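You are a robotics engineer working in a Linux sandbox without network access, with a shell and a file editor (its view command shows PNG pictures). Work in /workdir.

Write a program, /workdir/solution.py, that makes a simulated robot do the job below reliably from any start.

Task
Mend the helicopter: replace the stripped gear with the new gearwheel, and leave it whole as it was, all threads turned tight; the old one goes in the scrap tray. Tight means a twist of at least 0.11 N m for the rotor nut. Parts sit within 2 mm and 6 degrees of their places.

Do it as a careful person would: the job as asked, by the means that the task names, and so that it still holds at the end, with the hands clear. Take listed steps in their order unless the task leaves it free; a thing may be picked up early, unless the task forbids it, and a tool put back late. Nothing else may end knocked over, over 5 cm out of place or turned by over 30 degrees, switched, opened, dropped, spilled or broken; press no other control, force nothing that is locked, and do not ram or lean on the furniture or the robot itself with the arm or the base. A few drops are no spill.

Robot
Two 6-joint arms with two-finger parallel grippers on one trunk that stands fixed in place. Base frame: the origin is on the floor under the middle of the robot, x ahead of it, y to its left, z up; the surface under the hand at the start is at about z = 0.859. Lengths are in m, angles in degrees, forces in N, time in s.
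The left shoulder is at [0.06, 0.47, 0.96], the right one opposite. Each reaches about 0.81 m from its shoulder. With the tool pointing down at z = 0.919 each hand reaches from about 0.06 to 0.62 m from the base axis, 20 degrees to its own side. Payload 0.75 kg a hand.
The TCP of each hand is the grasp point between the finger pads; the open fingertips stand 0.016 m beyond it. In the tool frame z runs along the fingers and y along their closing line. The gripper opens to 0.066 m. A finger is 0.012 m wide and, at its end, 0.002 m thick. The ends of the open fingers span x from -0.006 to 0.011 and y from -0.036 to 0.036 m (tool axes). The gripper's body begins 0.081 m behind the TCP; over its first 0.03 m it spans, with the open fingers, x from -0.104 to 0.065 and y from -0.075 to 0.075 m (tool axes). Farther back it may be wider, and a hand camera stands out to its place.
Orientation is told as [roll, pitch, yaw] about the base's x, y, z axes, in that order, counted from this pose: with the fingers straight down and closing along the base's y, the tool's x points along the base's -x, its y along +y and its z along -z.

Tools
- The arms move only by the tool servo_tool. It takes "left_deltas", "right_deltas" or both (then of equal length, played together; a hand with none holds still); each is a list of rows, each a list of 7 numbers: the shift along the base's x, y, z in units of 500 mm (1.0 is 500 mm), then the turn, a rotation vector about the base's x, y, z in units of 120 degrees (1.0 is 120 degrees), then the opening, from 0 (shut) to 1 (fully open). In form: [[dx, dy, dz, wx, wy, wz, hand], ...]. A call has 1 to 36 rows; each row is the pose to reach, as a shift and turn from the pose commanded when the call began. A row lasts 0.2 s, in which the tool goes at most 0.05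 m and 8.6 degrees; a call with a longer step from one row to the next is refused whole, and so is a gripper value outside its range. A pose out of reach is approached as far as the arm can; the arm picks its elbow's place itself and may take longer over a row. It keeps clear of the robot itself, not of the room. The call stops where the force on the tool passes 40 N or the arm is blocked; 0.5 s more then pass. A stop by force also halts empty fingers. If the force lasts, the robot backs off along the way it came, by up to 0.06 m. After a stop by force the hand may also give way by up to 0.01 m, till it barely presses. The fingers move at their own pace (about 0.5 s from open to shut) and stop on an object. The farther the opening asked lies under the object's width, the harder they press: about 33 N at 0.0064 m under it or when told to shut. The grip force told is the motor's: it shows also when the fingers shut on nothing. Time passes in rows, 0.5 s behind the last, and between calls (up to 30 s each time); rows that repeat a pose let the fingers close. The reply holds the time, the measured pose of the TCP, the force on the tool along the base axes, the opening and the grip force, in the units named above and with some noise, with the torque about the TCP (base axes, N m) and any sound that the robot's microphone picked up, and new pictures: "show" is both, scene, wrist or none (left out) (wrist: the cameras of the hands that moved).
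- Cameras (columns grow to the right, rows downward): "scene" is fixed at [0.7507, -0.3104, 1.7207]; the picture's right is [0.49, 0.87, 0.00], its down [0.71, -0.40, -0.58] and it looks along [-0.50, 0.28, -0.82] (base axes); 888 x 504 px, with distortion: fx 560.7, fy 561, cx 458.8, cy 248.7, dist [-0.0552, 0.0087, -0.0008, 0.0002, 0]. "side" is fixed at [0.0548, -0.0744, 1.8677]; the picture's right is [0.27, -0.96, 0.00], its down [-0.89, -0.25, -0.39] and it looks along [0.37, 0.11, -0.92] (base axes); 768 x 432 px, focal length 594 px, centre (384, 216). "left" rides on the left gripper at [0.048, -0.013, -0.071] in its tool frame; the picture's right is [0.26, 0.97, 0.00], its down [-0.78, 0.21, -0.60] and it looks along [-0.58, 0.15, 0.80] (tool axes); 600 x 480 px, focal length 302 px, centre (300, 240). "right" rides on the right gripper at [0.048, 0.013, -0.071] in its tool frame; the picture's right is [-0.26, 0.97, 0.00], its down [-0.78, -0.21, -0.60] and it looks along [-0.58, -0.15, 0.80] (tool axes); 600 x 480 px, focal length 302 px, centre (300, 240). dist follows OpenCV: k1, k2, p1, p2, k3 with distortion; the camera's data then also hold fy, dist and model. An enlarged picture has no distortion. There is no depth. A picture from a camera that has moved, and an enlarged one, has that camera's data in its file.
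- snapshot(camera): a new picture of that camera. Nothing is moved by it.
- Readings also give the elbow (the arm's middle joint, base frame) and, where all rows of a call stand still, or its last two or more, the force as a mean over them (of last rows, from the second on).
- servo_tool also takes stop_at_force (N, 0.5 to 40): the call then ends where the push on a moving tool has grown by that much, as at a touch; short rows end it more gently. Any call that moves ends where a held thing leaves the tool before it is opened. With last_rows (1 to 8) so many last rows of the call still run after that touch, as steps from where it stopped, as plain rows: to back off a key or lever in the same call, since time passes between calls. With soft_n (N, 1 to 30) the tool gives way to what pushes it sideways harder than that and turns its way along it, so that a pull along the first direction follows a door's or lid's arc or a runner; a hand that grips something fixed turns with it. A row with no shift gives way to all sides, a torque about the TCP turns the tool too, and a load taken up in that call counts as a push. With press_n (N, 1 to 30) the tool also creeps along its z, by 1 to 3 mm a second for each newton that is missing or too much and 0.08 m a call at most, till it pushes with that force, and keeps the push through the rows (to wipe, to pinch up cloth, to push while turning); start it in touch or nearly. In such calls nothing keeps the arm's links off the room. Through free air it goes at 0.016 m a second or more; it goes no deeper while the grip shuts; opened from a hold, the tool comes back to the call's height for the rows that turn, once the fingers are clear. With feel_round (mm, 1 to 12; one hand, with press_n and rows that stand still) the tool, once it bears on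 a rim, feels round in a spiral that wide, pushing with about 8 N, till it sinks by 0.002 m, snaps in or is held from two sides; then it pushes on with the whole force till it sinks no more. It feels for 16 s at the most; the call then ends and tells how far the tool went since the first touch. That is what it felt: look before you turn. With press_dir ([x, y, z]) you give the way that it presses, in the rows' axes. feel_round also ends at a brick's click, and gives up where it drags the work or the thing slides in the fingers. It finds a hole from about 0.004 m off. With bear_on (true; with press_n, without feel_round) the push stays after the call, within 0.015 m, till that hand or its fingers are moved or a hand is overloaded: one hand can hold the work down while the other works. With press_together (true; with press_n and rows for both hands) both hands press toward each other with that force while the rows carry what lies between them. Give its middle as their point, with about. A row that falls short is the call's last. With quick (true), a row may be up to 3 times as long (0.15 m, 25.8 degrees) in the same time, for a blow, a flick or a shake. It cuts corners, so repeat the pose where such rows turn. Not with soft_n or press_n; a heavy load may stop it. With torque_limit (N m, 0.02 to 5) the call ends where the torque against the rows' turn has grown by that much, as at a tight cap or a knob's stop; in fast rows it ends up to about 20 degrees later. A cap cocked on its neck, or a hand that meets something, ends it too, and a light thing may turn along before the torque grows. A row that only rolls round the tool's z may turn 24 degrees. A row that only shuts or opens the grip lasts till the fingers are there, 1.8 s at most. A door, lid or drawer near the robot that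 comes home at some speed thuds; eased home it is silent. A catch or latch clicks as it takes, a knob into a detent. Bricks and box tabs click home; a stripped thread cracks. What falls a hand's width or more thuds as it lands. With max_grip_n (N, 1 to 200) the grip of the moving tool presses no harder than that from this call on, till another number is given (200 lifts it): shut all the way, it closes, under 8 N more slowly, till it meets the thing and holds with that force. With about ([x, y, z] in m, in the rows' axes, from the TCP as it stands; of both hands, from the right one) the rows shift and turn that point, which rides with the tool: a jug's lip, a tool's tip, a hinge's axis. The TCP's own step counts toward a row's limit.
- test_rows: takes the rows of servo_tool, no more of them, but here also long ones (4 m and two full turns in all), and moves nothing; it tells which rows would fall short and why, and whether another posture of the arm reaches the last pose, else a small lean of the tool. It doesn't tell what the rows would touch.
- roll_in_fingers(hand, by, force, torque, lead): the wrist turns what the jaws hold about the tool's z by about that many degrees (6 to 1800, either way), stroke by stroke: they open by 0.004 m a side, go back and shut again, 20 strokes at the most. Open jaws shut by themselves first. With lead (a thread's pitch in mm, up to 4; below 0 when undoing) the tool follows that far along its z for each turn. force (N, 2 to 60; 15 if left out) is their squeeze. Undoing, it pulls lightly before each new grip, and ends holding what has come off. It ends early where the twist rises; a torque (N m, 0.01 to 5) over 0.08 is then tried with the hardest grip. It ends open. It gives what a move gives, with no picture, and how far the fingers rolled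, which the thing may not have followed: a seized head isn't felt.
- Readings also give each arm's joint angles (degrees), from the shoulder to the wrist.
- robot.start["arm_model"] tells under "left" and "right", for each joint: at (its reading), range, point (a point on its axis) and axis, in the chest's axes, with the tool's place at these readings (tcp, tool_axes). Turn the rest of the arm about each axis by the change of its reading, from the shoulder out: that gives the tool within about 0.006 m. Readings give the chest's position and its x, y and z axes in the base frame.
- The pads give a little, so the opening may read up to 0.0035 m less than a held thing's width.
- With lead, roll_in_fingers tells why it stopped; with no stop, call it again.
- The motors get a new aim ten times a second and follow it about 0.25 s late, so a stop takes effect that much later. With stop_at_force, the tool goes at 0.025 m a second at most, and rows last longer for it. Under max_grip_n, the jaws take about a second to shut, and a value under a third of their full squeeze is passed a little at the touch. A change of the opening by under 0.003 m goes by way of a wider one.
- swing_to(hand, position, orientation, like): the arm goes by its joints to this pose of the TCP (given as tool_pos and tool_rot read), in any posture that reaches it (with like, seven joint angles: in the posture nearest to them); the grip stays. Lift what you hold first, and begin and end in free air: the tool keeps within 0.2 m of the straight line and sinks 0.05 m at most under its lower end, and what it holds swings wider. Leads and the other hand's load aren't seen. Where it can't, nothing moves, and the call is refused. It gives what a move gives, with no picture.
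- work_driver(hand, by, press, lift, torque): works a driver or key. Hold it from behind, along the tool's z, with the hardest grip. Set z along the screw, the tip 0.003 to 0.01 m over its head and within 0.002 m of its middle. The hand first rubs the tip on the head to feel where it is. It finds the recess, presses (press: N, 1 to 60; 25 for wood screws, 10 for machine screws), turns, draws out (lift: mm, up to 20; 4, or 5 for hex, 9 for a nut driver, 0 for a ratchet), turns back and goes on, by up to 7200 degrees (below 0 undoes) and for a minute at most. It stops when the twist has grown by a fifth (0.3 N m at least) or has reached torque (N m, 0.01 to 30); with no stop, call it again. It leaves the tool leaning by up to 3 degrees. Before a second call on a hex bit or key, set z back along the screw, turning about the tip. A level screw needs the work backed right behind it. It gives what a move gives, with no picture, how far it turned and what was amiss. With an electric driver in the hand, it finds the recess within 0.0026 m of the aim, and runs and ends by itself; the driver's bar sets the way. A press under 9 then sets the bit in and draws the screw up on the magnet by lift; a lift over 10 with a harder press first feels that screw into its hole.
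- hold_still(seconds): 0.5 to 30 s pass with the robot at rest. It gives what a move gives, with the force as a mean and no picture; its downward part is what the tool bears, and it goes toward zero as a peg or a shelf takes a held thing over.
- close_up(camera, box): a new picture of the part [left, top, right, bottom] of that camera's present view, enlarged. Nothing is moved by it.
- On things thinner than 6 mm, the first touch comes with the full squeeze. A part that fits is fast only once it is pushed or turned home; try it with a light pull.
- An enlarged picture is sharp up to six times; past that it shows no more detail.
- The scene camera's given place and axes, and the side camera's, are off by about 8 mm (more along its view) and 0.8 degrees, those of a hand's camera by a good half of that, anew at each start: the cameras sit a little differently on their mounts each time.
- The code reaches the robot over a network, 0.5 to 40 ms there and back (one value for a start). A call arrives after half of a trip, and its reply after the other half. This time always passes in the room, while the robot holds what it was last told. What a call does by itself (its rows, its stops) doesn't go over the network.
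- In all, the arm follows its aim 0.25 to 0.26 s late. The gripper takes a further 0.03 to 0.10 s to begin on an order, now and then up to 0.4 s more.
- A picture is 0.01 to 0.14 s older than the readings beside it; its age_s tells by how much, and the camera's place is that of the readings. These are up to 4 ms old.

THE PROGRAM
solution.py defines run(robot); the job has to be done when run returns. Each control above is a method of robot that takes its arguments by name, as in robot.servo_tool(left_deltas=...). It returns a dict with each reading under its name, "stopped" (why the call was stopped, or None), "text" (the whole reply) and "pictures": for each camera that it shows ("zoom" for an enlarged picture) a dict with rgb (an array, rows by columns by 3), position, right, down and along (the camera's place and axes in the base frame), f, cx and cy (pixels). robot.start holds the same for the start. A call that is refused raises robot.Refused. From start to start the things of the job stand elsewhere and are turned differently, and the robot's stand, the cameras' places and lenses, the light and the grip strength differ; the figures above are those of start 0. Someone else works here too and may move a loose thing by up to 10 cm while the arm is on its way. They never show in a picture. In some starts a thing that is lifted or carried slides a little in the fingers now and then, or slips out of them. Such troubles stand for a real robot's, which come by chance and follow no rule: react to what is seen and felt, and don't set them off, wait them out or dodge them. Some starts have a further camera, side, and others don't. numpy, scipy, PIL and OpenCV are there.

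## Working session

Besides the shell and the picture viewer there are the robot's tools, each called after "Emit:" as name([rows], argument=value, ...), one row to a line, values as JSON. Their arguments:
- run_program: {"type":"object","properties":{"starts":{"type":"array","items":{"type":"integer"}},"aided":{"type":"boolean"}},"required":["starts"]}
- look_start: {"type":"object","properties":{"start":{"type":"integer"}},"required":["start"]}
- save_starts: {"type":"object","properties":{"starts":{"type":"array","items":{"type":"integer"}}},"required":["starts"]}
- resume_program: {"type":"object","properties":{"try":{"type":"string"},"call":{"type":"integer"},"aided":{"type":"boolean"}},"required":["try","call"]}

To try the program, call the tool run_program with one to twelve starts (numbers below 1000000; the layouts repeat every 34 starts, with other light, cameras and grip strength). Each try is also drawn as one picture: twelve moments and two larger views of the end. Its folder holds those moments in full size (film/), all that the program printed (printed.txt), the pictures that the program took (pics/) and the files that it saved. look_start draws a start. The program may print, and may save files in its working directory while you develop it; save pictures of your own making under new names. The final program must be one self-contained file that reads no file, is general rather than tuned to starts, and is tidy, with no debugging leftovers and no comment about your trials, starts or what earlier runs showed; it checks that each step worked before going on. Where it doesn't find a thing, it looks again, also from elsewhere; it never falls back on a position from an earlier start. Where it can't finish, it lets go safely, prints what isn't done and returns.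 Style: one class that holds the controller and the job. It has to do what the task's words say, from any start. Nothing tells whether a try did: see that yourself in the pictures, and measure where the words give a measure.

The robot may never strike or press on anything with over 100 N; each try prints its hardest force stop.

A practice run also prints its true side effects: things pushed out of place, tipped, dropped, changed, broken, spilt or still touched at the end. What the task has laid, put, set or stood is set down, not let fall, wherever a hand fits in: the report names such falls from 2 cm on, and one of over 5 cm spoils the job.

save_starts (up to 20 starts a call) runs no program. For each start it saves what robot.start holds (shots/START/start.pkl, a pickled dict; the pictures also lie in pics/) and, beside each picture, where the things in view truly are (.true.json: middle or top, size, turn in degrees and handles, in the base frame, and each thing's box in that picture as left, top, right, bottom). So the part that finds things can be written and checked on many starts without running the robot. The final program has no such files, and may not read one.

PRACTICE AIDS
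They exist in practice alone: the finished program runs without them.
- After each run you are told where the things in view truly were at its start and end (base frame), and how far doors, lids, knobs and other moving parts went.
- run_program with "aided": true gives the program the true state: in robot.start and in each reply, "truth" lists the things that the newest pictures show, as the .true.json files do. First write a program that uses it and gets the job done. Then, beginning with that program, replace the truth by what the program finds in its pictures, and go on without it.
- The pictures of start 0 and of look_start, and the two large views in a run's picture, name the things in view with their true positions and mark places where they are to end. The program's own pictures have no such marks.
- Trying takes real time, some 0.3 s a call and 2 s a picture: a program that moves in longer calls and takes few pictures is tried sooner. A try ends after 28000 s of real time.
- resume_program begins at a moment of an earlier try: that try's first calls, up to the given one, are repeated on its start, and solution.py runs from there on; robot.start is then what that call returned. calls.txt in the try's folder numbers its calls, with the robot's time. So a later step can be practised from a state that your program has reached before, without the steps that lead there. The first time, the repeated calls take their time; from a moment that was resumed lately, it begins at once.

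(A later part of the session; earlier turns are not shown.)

```bash
cd /workdir; ls src my; cat solution.py; wc -l src/*.py
```

```text
my:
F1.pkl
__pycache__
ba.py
ba0.py
baremaps.py
baretest.py
base.py
boss.py
boss2.py
build.sh
calls.py
chart2.py
chart3.py
chart4.py
coltest.py
core.py
core_v3.py
core_v4.py
core_v5.py
core_v6.py
core_v8.py
dev.py
dims.py
drift.py
dry.py
e1.py
e2.py
ed.py
ends.py
face.py
fing0.py
flip.py
kin.py
linktest.py
m.png
m1.png
m2.png
model0.py
mont.py
mstat.py
ortho.py
plot.py
pm.py
pv.py
r278.py
r278b.py
reach.py
room.py
rp.py
sab.py
sag.npy
sagfit.py
scantest.py
shove.py
src_v1
src_v2
src_v3
src_v4
src_v5
src_v7
src_v8
stiff.py
t1.py
t2.py
t3.py
t4.py
t5.py
t6.py
tips.py
top.py
vis.py

src:
a_geometry.py
b_shapes.py
c_models.py
d_pictures.py
e_class.py
f_finding.py
g_moving.py
h_handling.py
i_job.py
import sys; sys.path.insert(0,'/workdir/my')
from dev import *
class T(Dev):
    watch=False
    def tell(s,tag):
        Mechanic.photograph(s,'left') if False else s.photograph('left')
        t=s.robot.truth['swashplate']; s.say(tag,t['centre'],t['yaw'],t['tilt'],loud=True)
    def glide(s,side,*g,**k):
        super().glide(side,*g,**k)
        if s.watch and not k.get('free',True): s.tell('   pushed F=%s'%s.reply['left_wrist_force'])
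    def close_on(s,side,name,*a):
        super().close_on(side,name,*a)
        if sys._getframe(1).f_code.co_name=='right_swashplate': s.watch=True
    def right_swashplate(s):
        try: super().right_swashplate()
        finally: s.watch=False; s.tell('ROLLED')
    def flip(s):
        s.have('left','swashplate')
        if s.things['swashplate'] is not UPTURNED_SWASHPLATE: s.right_swashplate()
    def steps(s): return super().steps()[:4]+[('flip',s.flip),('mount',s.mount,'swashplate'),('tell',s.tell,'END')]
def run(robot): main(robot,lambda m:m.repair(),T)
  173 src/a_geometry.py
   91 src/b_shapes.py
  150 src/c_models.py
   73 src/d_pictures.py
  330 src/e_class.py
  236 src/f_finding.py
  193 src/g_moving.py
  394 src/h_handling.py
  296 src/i_job.py
 1936 total
```

```bash
cd /workdir; cat src/h_handling.py
```

```text
    # ------------------------------------------------------------ handling parts

    def surroundings(self, *ignored):
        """Points on all known things but the ignored ones, and under them, for the hand comes from above."""
        names = [name for name in THINGS if name in self.nodes and name not in ignored]
        points = np.vstack([np.zeros(3)] + [carry(self.pose(name), self.things[name].bulk) for name in names])
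        layers = [points] + [points[points[:, 2] > self.bench + drop] - (0, 0, drop) for drop in (30, 60, 90)]
        if self.pose(ignored[0])[2, 3] < self.bench - 8:
            board = MAP_LOW + np.argwhere(self.bare[::2, ::2])[:, ::-1] * 2 * MAP_GRAIN
            layers.append(np.insert(board, 2, self.bench, axis=1))
        return np.vstack(layers)

    def overhang(self, name):
        """The shift that brings a loose part out from under other things, so that it can be lifted."""
        points = carry(self.pose(name), self.things[name].bulk)
        under = np.any([hidden(self.things[other].shape, carry(inv(self.pose(other)), points), ZENITH, -1)
                        for other in ("helicopter", "rotor head") if other != name], axis=0)
        if self.nodes[name].parent or not under.any():
            return np.zeros(3)
        way = unit((self.pose(name)[:3, 3] - points[under].mean(0)) * (1, 1, 0))
        return way * ((points[under] @ way).max() - (points @ way).min() + 6)

    def merit(self, side, pose, width, obstacles):
        """How well a tool pose suits: room for jaws opened to a width, reach to spare and an easy wrist."""
        arm = self.arms[side]
        spare, roll = headroom(arm, pose), abs(wrist_roll(arm, pose))
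        if spare < 20 or roll > 155 or overbend(arm, raised(pose, 35)).any():
            return -1e3
        room = room_for_hand(carry(inv(pose), obstacles), width)
        if room < -3:
            return -1e3
        short = max(0.0, self.bench + CRUISE + 12 - pose[2, 3] - spare)
        return room + 3 * min(room - 8, 0) - 0.12 * short - 0.03 * roll

    def grip_pose(self, name, degrees, lean):
        """The tool's pose on a part; degrees count from the heading of a square part."""
        about, pose = self.things[name], self.pose(name)
        height = about.grip + 6 * np.sin(np.radians(abs(lean)))
        degrees += heading(pose) if about.square else 0
        tip = FINGERTIP * (name != "nut" or lean != 0, 1, 1)  # the nut is held on the wrist's own axis
        return pointing_down(pose[:3, 3] + (0, 0, height), degrees, lean) @ frame(-tip)

    def choose_grip(self, side, name, stretching=False):
        """The best heading and lean for the hand, if any; a stretching hand leans to reach farther."""
        about, mounted = self.things[name], self.nodes[name].parent == "helicopter"
        obstacles = self.surroundings(*(self.group("helicopter") if mounted else [name]))
        whim = 0 if mounted else 4 * max(self.mishaps - 2, 0)  # a grip that keeps failing gives way to others
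        turns = range(-90, 270, 60 if about.period == 120 else 180) if about.square else range(0, 360, 10)
        stretching |= (side, name) == ("left", "old gear")  # it has to go to the middle of the bench
        leans = about.leans if not stretching else (18,) if mounted else (18, 30)

        def worth(grip):
            odd = about.square and grip[0] != -90
            merit = self.merit(side, self.grip_pose(name, *grip), about.across + GAPE, obstacles)
            return merit - 0.2 * grip[1] - 8 * odd + whim * self.random.normal()

        grip = max(((degrees, lean) for degrees in turns for lean in leans), key=worth)
        return grip if worth(grip) > -500 else None

    def approach(self, side, name, goal, shut=False):
        """Bring the fingers to a part; goal gives the tool's pose from the latest estimate."""
        def look_again(mm):
            planned = goal()
            self.look(side, name)
            if (norm(gap(goal(), planned).reshape(2, 3), axis=1) > (mm, np.radians(15))).any():
                raise InterruptedError(f"the {name} does not lie as it did")

        self.set_jaws(side, 0 if shut else self.things[name].across + GAPE)
        back = goal()[:3, 2] * (-180, -180, 0) * (goal()[2, 0] < 0)  # keeps the part in view of a lowered camera
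        self.travel(side, frame(back) @ goal())
        look_again(25)
        self.glide(side, self.cruising(side, goal()), raised(goal(), 16), pace=8)
        look_again(9)
        self.glide(side, goal(), pace=1.5)
        self.settle(side, goal())

    def close_on(self, side, name, newtons, width=0):
        self.bear(side, 0)
        self.set_jaws(side, width, max_grip_n=newtons)
        if abs(self.arms[side].width + 1 - self.things[name].across) > 4:
            raise InterruptedError(f"the fingers missed the {name}")
        if self.nodes[name].parent and self.fingertip_height(self.pose(side)) < self.things[name].seat:
            raise InterruptedError(f"the fingers reach below the {name}")

    def take_hold(self, side, name):
        """From now on a part goes with the hand, in the middle between the pads."""
        hold = inv(self.pose(side)) @ self.pose(name)
        hold[1, 3] = 0
        self.place(name, side, hold, spread((1, 0.3, 1), 1.5))

    def reach_for(self, side, name, stretching=False):
        grip = self.choose_grip(side, name, stretching)
        if not grip:
            raise RuntimeError(f"the {name} is out of reach")
        self.approach(side, name, lambda: self.grip_pose(name, *grip))

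    def pick(self, side, name, stretching=False):
        """Grip a part and draw it off the mast, or lift it from the bench."""
        self.reach_for(side, name, stretching)
        mounted = self.nodes[name].parent == "helicopter"
        if mounted:  # should the part slip, fully shut jaws would seize the mast and lift the helicopter
            self.close_on(side, name, GRIP, self.things[name].across - SQUEEZE)
        else:
            self.close_on(side, name, LIGHT_GRIP)
        start = frame(self.overhang(name)) @ self.pose(side)
        self.take_hold(side, name)
        rise = (MAST_TOP + 8 if mounted else 30) - self.on_mast(name)[2, 3]
        self.glide(side, raised(start, 8), pace=2, free=False)
        self.glide(side, raised(start, min(rise, headroom(self.arms[side], start))), pace=5, free=False)
        self.set_jaws(side, 0, max_grip_n=LIGHT_GRIP)
        self.look(side, "helicopter" if mounted else None, closely=True)

    def ways_out(self, name):
        """Ways to drag a part into the open: their worth, the hand, its pose on the part's top and the shift."""
        pose, room, obstacles = self.pose(name), self.room_map(name), self.surroundings(name)
        tops = carry(pose, self.things[name].top)
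        for shift in ring(0, 55, 24).points:
            top = tops[(tops @ shift).argmax()]
            u, v = np.clip((pose[:2, 3] + shift[:2] - MAP_LOW) / MAP_GRAIN, 0, MAP_SIZE - 1).astype(int)
            for side, degrees, lean in product(SIDES, range(0, 360, 30), (10, 25)):
                touch = pointing_down(top, degrees, lean) @ frame(-FINGER_HEEL)
                merit = min(self.merit(side, hand, 0, obstacles) for hand in (touch, frame(shift) @ touch))
                yield merit + min(room[v, u], 45), side, touch, shift

    def drag_clear(self, name):
        """Drag a part that no hand can get at into the open, with the shut fingertips pressed on its top."""
        worth, side, touch, shift = max(self.ways_out(name), key=lambda way: way[0])
        start = self.pose(name)
        if worth < -500:
            return self.suppose(name, start)
        self.employ(side)
        self.approach(side, name, lambda: frame(self.pose(name)[:3, 3] - start[:3, 3]) @ raised(touch, 5), shut=True)
        pressed = raised(self.pose(side), -10)
        self.suppose(name, frame(shift) @ start)
        self.glide(side, pressed, frame(shift) @ pressed, pace=2, free=False)
        self.glide(side, raised(self.pose(side), 20), pace=4)

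    def holding(self, name, pose):
        """The tool's pose that puts a held part at a pose."""
        return pose @ inv(self.nodes[name].pose)

    def room_map(self, name):
        """How far each cell of the bench is from its edge and from other things."""
        bare = self.bare.astype(np.uint8)
        for other in THINGS:
            if other in self.nodes and other != name:
                for body in self.things[other].shape.solids:
                    mark(bare, carry(self.pose(other), body.corners), 0)
        return cv2.distanceTransform(np.pad(bare, 1), cv2.DIST_L2, 5)[1:-1, 1:-1] * MAP_GRAIN

    def reaches(self, side, place):
        arm = self.arms[side]
        return headroom(arm, pointing_down(place, azimuth(arm, place), 20)) > 70

    def choose_spot(self, side, name, shared=False, tipping=False):
        """A free place for a held part: one that both hands reach, or else one well back from the edge.

        For tipping, the hand needs room to lean far to both sides.
        """
        about, mast = self.things[name], self.pose("helicopter")
        room, obstacles = self.room_map(name), self.surroundings(name)
        if name == "nut":  # it is picked up again with the rotor head back on the mast
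            head = self.things["rotor head"]
            obstacles = np.vstack([obstacles, carry(raised(mast, head.seat), head.bulk)])
        cells = np.argwhere(room[::3, ::3] > 10)[:, ::-1] * 3
        places = MAP_LOW + cells * MAP_GRAIN
        radii = {hand: norm(places - arm.shoulder[:2], axis=1) for hand, arm in self.arms.items()}
        if shared:
            cost = 0.25 * np.maximum(*radii.values())
        else:
            cost = (0.08 * norm(places - mast[:2, 3], axis=1) + 0.5 * np.maximum(radii[side] - 490, 0)
                    + 0.6 * np.maximum(self.front_edge() + 130 - places[:, 0], 0))
        if side == "right":  # past the tray the bench ends
            cost += 1e3 * (places[:, 1] < self.pose("scrap tray")[1, 3])
        ground = about.bulk
        if tipping:
            ground = np.array(list(product((-40, 0, 40), range(-150, 151, 15), [0])))
        options = []
        for degrees in heading(mast) + np.arange(0, 360, 90 if about.square else 30):
            covered = np.round(carry(upright(degrees=degrees), ground)[:, :2] / MAP_GRAIN)
            u, v = np.clip(cells[:, None] + np.unique(covered.astype(int), axis=0), 0, MAP_SIZE - 1).T
            margin = room[v, u].min(0)
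            worth = np.minimum(margin, 14 if shared else 36) - cost - 1e3 * (margin < 5)
            for k in np.argsort(-worth)[:150:2]:
                spot = upright((*places[k], self.bench), degrees)
                hand, grip = self.holding(name, spot), raised(spot, about.grip + FINGERTIP[2])[:3, 3]
                later = [pointing_down(grip, heading(hand))] * (not shared)
                if tipping:
                    later = [raised(pointing_down(grip, degrees - 90, lean), rise)
                             for lean in TIPPING for rise in (0, 40)]
                if not shared or self.reaches(OTHER[side], spot[:3, 3]):
                    merit = min(self.merit(side, pose, about.across + GAPE, obstacles) for pose in [hand, *later])
                    options.append((worth[k] + merit, spot))
        worth, spot = max(options, key=lambda option: option[0], default=(-1e3, None))
        if worth < -500:
            raise RuntimeError(f"there is no free place for the {name}")
        return spot

    def set_down(self, side, name, spot, rim=0):
        self.travel(side, self.holding(name, spot))
        self.lower(side, name, spot, rim)

    def lower(self, side, name, spot, rim=0):
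        """Lower a held part past any rim until it or the fingertips touch down, let go, and see that it stays."""
        self.glide(side, self.holding(name, raised(spot, rim + 14)))
        self.look(side)
        floor = spot[2, 3]
        stilts = max(0, floor - carry(self.holding(name, spot), FINGERTIP)[2])
        self.glide(side, self.holding(name, raised(spot, stilts - 3)), pace=1.5, free=False)
        if self.pose(name)[2, 3] > floor + stilts + 4 + self.mishaps:
            cell = (spot[:2, 3] - MAP_LOW) / MAP_GRAIN
            self.bare[np.hypot(*(np.indices(self.bare.shape)[::-1].T - cell).T) < 6] = False
            raise InterruptedError(f"something is in the way of the {name}")
        self.bear(side, 0)
        self.stand(name, self.pose(name), 1.5, 3, floor - self.bench)
        self.let_go(side, name)
        self.look(side, name)

    def right_nut(self):
        """Tip a held nut that had fallen over back onto its foot, a quarter turn with each grip."""
        spot = self.choose_spot("left", "nut", tipping=True)
        self.set_down("left", "nut", spot)
        for about in NUTS[self.things["nut"].quarters:0:-1]:
            degrees, after = heading(spot) * (not about.square) - 90, NUTS[about.quarters - 1]
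            self.approach("left", "nut", lambda: self.grip_pose("nut", degrees, TIPPING[0]))
            self.close_on("left", "nut", LIGHT_GRIP)
            foot = upright(self.pose("nut")[:3, 3], heading(self.pose("left")) + 90)
            self.things["nut"], self.nodes["nut"].pose = after, foot @ tipped(90, after.middle, about.middle)
            self.take_hold("left", "nut")
            self.glide("left", raised(self.pose("left"), 30), pace=4, free=False)
            self.lower("left", "nut", spot @ tipped(90 + TIPPING[0] - TIPPING[1], after.middle, after.middle))

    def right_swashplate(self):
        """Turn over a held swashplate: tip it onto its rim, grip it anew as it stands, and tip it onto its foot."""
        name, (first, last) = "swashplate", TIPPING
        self.set_down("left", name, self.choose_spot("left", name, tipping=True))
        self.approach("left", name, lambda: self.grip_pose(name, -90, first))
        foot = upright(self.pose(name)[:3, 3], heading(self.pose("left")) + 90)

        def hand(onward, height, lean):
            return foot @ pointing_down((0, onward, height), -90, lean) @ frame(-FINGERTIP)

        def tip_over(start, end, height):
            self.close_on("left", name, LIGHT_GRIP)
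            self.glide("left", hand(start, 30, first), hand(start, 30, last), pace=4, free=False)
            self.glide("left", hand(start, height, last), hand(end, height, last), pace=1.5, free=False)
            self.bear("left", 0)

        self.suppose(name, foot)
        tip_over(-8, 0, 12.5)  # drawn along the bench, it comes to stand square on its rim
        self.set_jaws("left", self.things[name].across + 4)
        self.glide("left", *(hand(3, 16, lean) for lean in np.linspace(last, first, 5)), pace=3, free=False)
        self.settle("left", hand(3, 13.3, first))
        tip_over(3, 3, 5.5)
        self.things[name] = THINGS[name]
        self.let_go("left", name)

    def let_go(self, side, name):
        self.set_jaws(side, self.things[name].across + GAPE)
        self.glide(side, raised(self.pose(side), min(35, headroom(self.arms[side], self.pose(side)))), pace=6)

    def easiest_turn(self, side, name, pose, obstacles):
        """Of the headings at which a held part looks the same, the one that suits the hand."""
        about = self.things[name]
        return max(range(0, 360, about.period), key=lambda degrees: (
            self.merit(side, self.holding(name, pose @ upright(degrees=degrees)), about.across + GAPE, obstacles)
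            - 20 * (about.square and degrees != 0)))

    def over_mast(self, name, height, degrees, aside=(0, 0)):
        """The tool's pose that puts a held part at a height on the mast."""
        return self.holding(name, self.pose("helicopter") @ upright((*aside, height), degrees))

    def line_up(self, name, degrees, aside):
        self.look("left", "helicopter", closely=True)
        self.settle("left", self.over_mast(name, MAST_TOP + 5, degrees, aside), within=0.8, level=3)
        self.set_jaws("left", 0, max_grip_n=GRIP)

    def sinks_to(self, name, height, degrees, aside=(0, 0)):
        """Press a held part lightly down the mast; returns whether it got to the height."""
        self.glide("left", self.over_mast(name, height - 4, degrees, aside), pace=1.2, free=False)
        return self.on_mast(name)[2, 3] < height + 1.5

    def slide_on(self, name, degrees):
        """Put the part that the left hand holds over the mast and carry it down to its seat."""
        seat = self.things[name].seat
        self.travel("left", self.over_mast(name, MAST_TOP + 6, degrees))
        for aside in ASIDES:
            self.line_up(name, degrees, aside)
            if self.sinks_to(name, MAST_TOP - 5, degrees, aside):
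                break
            self.glide("left", self.over_mast(name, MAST_TOP + 9, degrees), pace=4, free=False)
        else:
            raise InterruptedError(f"the {name} did not find the mast")
        for aside in ASIDES * 2:
            if self.sinks_to(name, THREAD_FOOT - 5, degrees, aside):
                break
            self.glide("left", self.over_mast(name, THREAD_FOOT + 5, degrees), pace=2, free=False)
        else:
            raise InterruptedError(f"the {name} catches on the thread")
        self.glide("left", self.over_mast(name, seat + 16, degrees), pace=3, free=False)
        self.look("left", "helicopter")
        for spin in (0, 1.2, -1.2, 2.5, -2.5, 4, -4):
            self.glide("left", self.over_mast(name, seat + 13, degrees + spin), pace=2, free=False)
            if self.sinks_to(name, seat + 0.5, degrees + spin):
                return
        raise InterruptedError(f"the {name} did not go down to its seat")

    # ------------------------------------------------------------ turning the nut

    def nut_pose(self, roll):
        """The tool's pose on the nut, the wrist's axis along the mast and the fingers clear of the head."""
        pose = self.grip_pose("nut", azimuth(self.arms["left"], self.pose("nut")[:3, 3]) + roll, 0)
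        return raised(pose, max(0, THREAD_TOP - self.fingertip_height(pose)))

    def fingertip_height(self, pose):
        return carry(inv(self.pose("helicopter")) @ pose, FINGERTIP)[2]

    def grip_nut(self, roll):
        self.approach("left", "nut", lambda: self.nut_pose(roll))
        self.close_on("left", "nut", FIRM_GRIP)

    def regrip_nut(self, roll):
        self.set_jaws("left", self.things["nut"].across + 11)
        if self.fingertip_height(self.pose("left")) < THREAD_TOP - 2:
            self.glide("left", raised(self.pose("left"), 5), pace=2)
        self.roll("left", roll - wrist_roll(self.arms["left"], self.pose("left")))
        self.loosen("rotor head", spread(0, (0, 0, 2)))
        self.look("left", "nut")
        self.settle("left", self.nut_pose(roll))
        self.close_on("left", "nut", FIRM_GRIP)

    def turn_nut(self, degrees, **options):
        """Roll the gripped nut along its thread, and note the wrist's twist where it tightens."""
        turns = degrees / 360
        height = self.on_mast("nut")[2, 3] + turns * (THREAD_TOP - THREAD_FOOT) / THREAD_TURNS
        self.thread("nut", np.clip(height, THREAD_FOOT, THREAD_TOP))
        self.nut_turns += turns
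        self.roll("left", degrees, **options)
        if degrees < 0:
            self.twists.append(self.reply["left_wrist_torque"][2])

    def stroke(self, degrees):
        """One long turn, leaning on the nut and nudging the helicopter back to where it stood."""
        drift = gap(self.pose("helicopter"), self.home)[:2]
        if norm(drift) > 6:
            self.glide("left", frame((*unit(drift) * -2.0, 0)) @ self.pose("left"), pace=1, free=False)
        self.bear("left", 4)
        self.turn_nut(degrees, torque_limit=JAM if self.nut_turns > 0.5 else 5)
        self.bear("left", 0)

    def height_of_held_nut(self):
        view = self.photograph("left")
        if not self.confirm(view, "helicopter"):
            return np.nan
        self.look_closely(view, "nut", self.group("helicopter"))
        return self.on_mast("nut")[2, 3]

    def comes_off(self):
        """Pull lightly on the gripped nut; if it leaves the mast, the hand keeps it."""
        start, height = self.pose("left"), self.on_mast("nut")[2, 3]
        self.take_hold("left", "nut")
        before = self.height_of_held_nut()
        self.glide("left", raised(start, 8), pace=2, free=False)
        self.loosen("helicopter", spread((1, 1, 2), 0))
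        rise = self.height_of_held_nut() - before
        self.stand("helicopter", self.pose("helicopter"), 1, 1)
        if rise > 3:
            self.nut_turns = THREAD_TURNS
            return True
        self.thread("nut", height)
        self.glide("left", start, pace=2, free=False)
        if np.isnan(rise):
            raise InterruptedError("the helicopter does not show under the nut")
        return False

    def dragged(self, degrees):
        """Whether the helicopter has turned with the nut, away from a heading."""
        self.loosen("helicopter", spread(0, (0, 0, 4)))
        self.look("left", "helicopter")
        return wrap(degrees - heading(self.pose("helicopter"))) > 2.5

    def creep(self, newtons):
        """Turn the nut on in short steps, leaning on it; once it resists, returns the twist beyond friction."""
        arm, start, reached = self.arms["left"], heading(self.pose("helicopter")), None
        self.bear("left", newtons)
        while (reached is None and wrist_roll(arm, self.pose("left")) > -STROKE / 2
               and self.fingertip_height(self.pose("left")) > THREAD_FOOT + 1):
            self.turn_nut(-6)
            felt = np.mean(self.twists[-2:]) - np.median(self.twists)
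            if felt > 1.7 * TIGHT or ((felt > TIGHT / 2 or len(self.twists) % 4 == 0) and self.dragged(start)):
                reached = felt
        self.bear("left", 0)
        return reached
```

```bash
cd /workdir; cat src/i_job.py
```

```text
    # ------------------------------------------------------------ the job

    def calibrate(self, side):
        """Learn the errors of an arm's readings from several views of the helicopter."""
        self.distrust(side)
        for swerve in SWERVES:
            self.travel(side, self.viewpoint(side, "helicopter", swerve))
            if self.sight_fingers(side) > 0.4:
                break
            self.distrust(side)
        self.find("helicopter")
        if not all(self.shows("helicopter", swerve) for swerve in SWERVES[::-2]):
            raise InterruptedError("the views of the helicopter disagree")
        self.calibrated.add(side)

    def employ(self, side):
        """Let this hand work while the other rests."""
        if side != self.working:
            self.rest(self.working)
            self.working = side
        if side not in self.calibrated:
            self.calibrate(side)

    def get_ready(self):
        for side in ("right", "left"):
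            self.rest(side)
        views = [make_view(self.robot.start["pictures"]["scene"], "scene camera"), self.photograph("scene")]
        for name in ("helicopter", "new gear", "scrap tray"):
            self.stand(name, np.eye(4), 0, 0)
            if name == "helicopter":
                for part in STACK:
                    self.thread(part, self.things[part].seat)
            self.stand(name, self.overview(views, name)[0], 15, 3)
        self.calibrate("left")
        self.home, self.bench = self.pose("helicopter"), self.pose("helicopter")[2, 3]
        for view in self.sweep("left"):
            self.chart(view)
        self.find("new gear")

    def undo_nut(self):
        """Turn the nut until it comes off; the hand keeps it."""
        if self.nodes["nut"].parent != "helicopter":
            return
        self.grip_nut(-STROKE / 2)
        while self.nut_turns < THREAD_TURNS or not self.comes_off():
            if self.nut_turns > 3 * THREAD_TURNS:
                raise RuntimeError("the nut does not come off")
            if wrist_roll(self.arms["left"], self.pose("left")) > 0:
                self.regrip_nut(-STROKE / 2)
            self.stroke(STROKE)
        self.set_jaws("left", 0, max_grip_n=LIGHT_GRIP)

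    def put_aside(self, side, shared=False):
        name = self.load(side)
        self.set_down(side, name, self.choose_spot(side, name, shared))

    def fetch(self, side, name, shared):
        """Stretch for a part and lay it nearer to this hand or, if shared, to the other."""
        self.employ(side)
        if not self.load(side):
            self.pick(side, name, stretching=True)
        self.put_aside(side, shared)

    def within_grip(self, side, name, stretching=False):
        if self.nodes[name].parent in SIDES:
            return self.load(side) == name
        return bool(self.choose_grip(side, name) or self.choose_grip(side, name, stretching))

    def uncover(self, name):
        """Lay aside all that sits over a part on the mast."""
        for other in STACK[::-1]:
            together = self.nodes[name].parent == self.nodes[other].parent == "helicopter"
            if together and self.things[other].seat > self.things[name].seat:
                self.lay_aside(other)

    def clear_way_to(self, name):
        """Do something about a part that no hand can grip; the step then has to begin anew."""
        if self.nodes[name].parent:
            raise RuntimeError(f"the {name} is out of reach")
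        if name == "nut" and self.nodes["rotor head"].parent:
            self.lay_aside("rotor head")
        else:
            self.drag_clear(name)
        raise InterruptedError(f"the {name} could not be gripped where it lay")

    def have(self, side, name):
        """Get a part into a hand; one that has fallen is found, uncovered and fetched as needed."""
        if self.load(side) not in (None, name):
            self.put_aside(side)
        self.uncover(name)
        if name == "nut":
            self.undo_nut()
        if self.lost(name):
            self.find(name)
        if not any(self.within_grip(hand, name, stretching=True) for hand in SIDES):
            self.clear_way_to(name)
        if not self.within_grip(side, name, stretching=True):
            self.fetch(OTHER[side], name, shared=True)
        if not self.within_grip(side, name):
            self.fetch(side, name, shared=False)
        self.employ(side)
        if not self.load(side):
            self.pick(side, name)

    def lay_aside(self, name):
        self.have("left", name)
        self.put_aside("left", shared=name == "old gear")

    def scrap_old_gear(self):
        """The held gear hides the tray, so the empty hand looks at it before and after."""
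        if self.load(self.working):
            self.put_aside(self.working, shared=self.working == "left")
        self.employ("right")
        self.find("scrap tray")
        self.have("right", "old gear")
        floor = raised(self.pose("scrap tray"), TRAY_FLOOR)
        degrees = self.easiest_turn("right", "old gear", floor, self.surroundings("old gear", "scrap tray"))
        self.set_down("right", "old gear", floor @ upright(degrees=degrees), rim=22)
        self.find("scrap tray")
        if np.abs(carry(inv(self.pose("scrap tray")), self.pose("old gear")[:3, 3])[:2]).max() > 25:
            raise InterruptedError("the old gear is not in the tray")

    def mount(self, name):
        about = self.things[name]
        self.have("left", name)
        if self.things[name] is UPTURNED_SWASHPLATE:
            self.right_swashplate()
            raise InterruptedError(f"the {name} lay upside down")
        degrees = self.easiest_turn("left", name, raised(self.pose("helicopter"), about.seat), np.zeros((1, 3)))
        self.slide_on(name, degrees)
        self.bear("left", 0)
        self.thread(name, about.seat, heading(self.on_mast(name)))
        self.loosen(name, spread((0, 0, 1.5), (0, 0, 2)))
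        self.let_go("left", name)
        self.look("left", name, closely=True)
        if not self.seated(name):
            raise InterruptedError(f"the {name} does not sit right")

    def seated(self, name):
        about, pose = self.things[name], self.on_mast(name)
        turned = abs(wrap(heading(pose), about.period)) if about.square else 0
        return self.nodes[name].parent == "helicopter" and abs(pose[2, 3] - about.seat) < 2.3 and turned < 4

    def displaced(self):
        """Whether the work has dragged the helicopter well out of its place, or out of easy reach."""
        change, middle = inv(self.home) @ self.pose("helicopter"), np.array([0, -80, 0])
        away = [norm((pose[:3, 3] - self.arms["left"].shoulder)[:2]) for pose in (self.pose("helicopter"), self.home)]
        return (abs(heading(change)) > 14 or norm(carry(change, middle) - middle) > 28
                or away[0] > max(525, away[1] + 4))

    def straighten(self):
        """Slide a displaced helicopter back by its bridge."""
        if self.displaced():
            if self.load("left"):
                self.put_aside("left")
            self.uncover("bridge")
            self.reach_for("left", "bridge")
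            self.close_on("left", "bridge", FIRM_GRIP)
            hand = inv(self.pose("helicopter")) @ self.pose("left")
            nearer = 6 * unit((self.arms["left"].shoulder - self.home[:3, 3]) * (1, 1, 0))
            self.glide("left", frame(nearer) @ self.home @ hand, pace=4, free=False)
            self.bear("left", 0)
            self.stand("helicopter", self.pose("left") @ inv(hand), 4, 5)
            self.let_go("left", "bridge")
            self.look("left", "helicopter")

    def ready_for_nut(self):
        return all(map(self.seated, UNDER_NUT)) and not self.displaced()

    def have_nut_ready(self):
        """Get the nut upright and square into the left hand, with all in order under its place."""
        for _ in range(8):
            self.have("left", "nut")
            hold = self.nodes["nut"].pose
            if self.things["nut"].quarters:
                self.right_nut()
            elif not self.ready_for_nut():
                self.straighten()
                for name in UNDER_NUT:
                    if not self.seated(name):
                        self.mount(name)
            elif tilt(hold) < 174 or abs(hold[0, 3]) > 4.5:
                self.put_aside("left")
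            else:
                return
        raise RuntimeError("the nut cannot be made ready")

    def set_nut_on(self, aside):
        """Lower the nut onto the mast; returns whether it is seen to sit over the tip."""
        self.have_nut_ready()
        degrees = STROKE / 2 - wrist_roll(self.arms["left"], self.over_mast("nut", THREAD_TOP, 0))
        self.travel("left", self.over_mast("nut", MAST_TOP + 6, degrees))
        self.line_up("nut", degrees, aside)
        self.sinks_to("nut", THREAD_TOP, degrees, aside)
        self.look("left", "helicopter", closely=True)
        pose = self.on_mast("nut")
        return pose[2, 3] < THREAD_TOP + 1.8 and norm(pose[:2, 3]) < 2 and tilt(pose) < 6

    def start_nut(self):
        """Set the nut on the mast and turn it until the thread holds it."""
        for aside in ASIDES:
            if self.nodes["nut"].parent == "helicopter":
                self.grip_nut(STROKE / 2)
            elif self.set_nut_on(aside):
                self.thread("nut", THREAD_TOP)
                self.nut_turns = THREAD_TURNS
            else:
                continue
            self.stroke(-STROKE)
            if not self.comes_off():
                if self.ready_for_nut():
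                    return
                self.undo_nut()
        raise RuntimeError("the nut does not take the thread")

    def tighten_nut(self):
        """Run the nut down, and turn it on until the wrist feels well over the twist that is asked."""
        newtons = 9
        self.grip_nut(STROKE / 2)
        while self.nut_turns > -4 and newtons < 16:
            if self.nut_turns > 1.6 and self.on_mast("nut")[2, 3] > THREAD_FOOT + 1:
                self.stroke(-STROKE)
            else:
                reached = self.creep(newtons)
                if reached is not None and reached > 1.3 * TIGHT:
                    print(f"The nut is tight at about {reached:.2f} N m.")
                    return self.let_go("left", "nut")
                newtons += 3 * (reached is not None)
            self.regrip_nut(STROKE / 2)
        raise RuntimeError("the nut does not get tight")

    def inspect(self):
        self.find("helicopter")
        for name in STACK[1:]:
            self.loosen(name, spread((0, 0, 0.5), (0, 0, 2)))
        self.look("left", "nut", closely=True)
        for name in (*UNDER_NUT, "nut"):
            if not self.seated(name):
                raise RuntimeError(f"the {name} does not sit right")

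    def unload(self, side):
        name = self.load(side)
        if name and self.round_mast(name):
            self.sinks_to(name, THREAD_TOP if name == "nut" else self.things[name].seat, heading(self.on_mast(name)))
            self.release(name)
            self.let_go(side, name)
        elif name:
            self.put_aside(side)

    def withdraw(self):
        """Put down what the hands hold, and take them clear."""
        for side in SIDES:
            for step in (self.unload, self.rest):
                try:
                    self.attempt(step, side)
                except (RuntimeError, self.robot.Refused) as trouble:
                    print(f"The {side} hand is not clear: {trouble}.")

    def attempt(self, step, *arguments):
        """Do a step, and begin it anew after a mishap."""
        for self.mishaps in range(10):
            try:
                self.open_empty_hands()
                return step(*arguments)
            except InterruptedError as mishap:
                print(f"Trying again: {mishap}.")
        raise RuntimeError("it went wrong again and again")

    def steps(self):
        return [
            ("find the helicopter and the new gear", self.get_ready),
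            ("undo the nut", self.undo_nut),
            *((f"lay the {name} aside", self.lay_aside, name) for name in STACK[::-1]),
            ("put the old gear in the scrap tray", self.scrap_old_gear),
            *((f"mount the {name}", self.mount, name) for name in UNDER_NUT[:2]),
            ("see that the helicopter stands in its place", self.straighten),
            *((f"mount the {name}", self.mount, name) for name in UNDER_NUT[2:]),
            ("start the nut", self.start_nut),
            ("tighten the nut", self.tighten_nut),
            ("see that all parts sit right", self.inspect)]

    def repair(self):
        steps = self.steps()
        try:
            while steps:
                self.attempt(*steps[0][1:])
                del steps[0]
            print("The helicopter is mended.")
        except (RuntimeError, self.robot.Refused) as trouble:
            print(f"Stopped: {trouble}. Not done: {'; '.join(step[0] for step in steps)}.")
        self.withdraw()


def run(robot):
    Mechanic(robot).repair()
```

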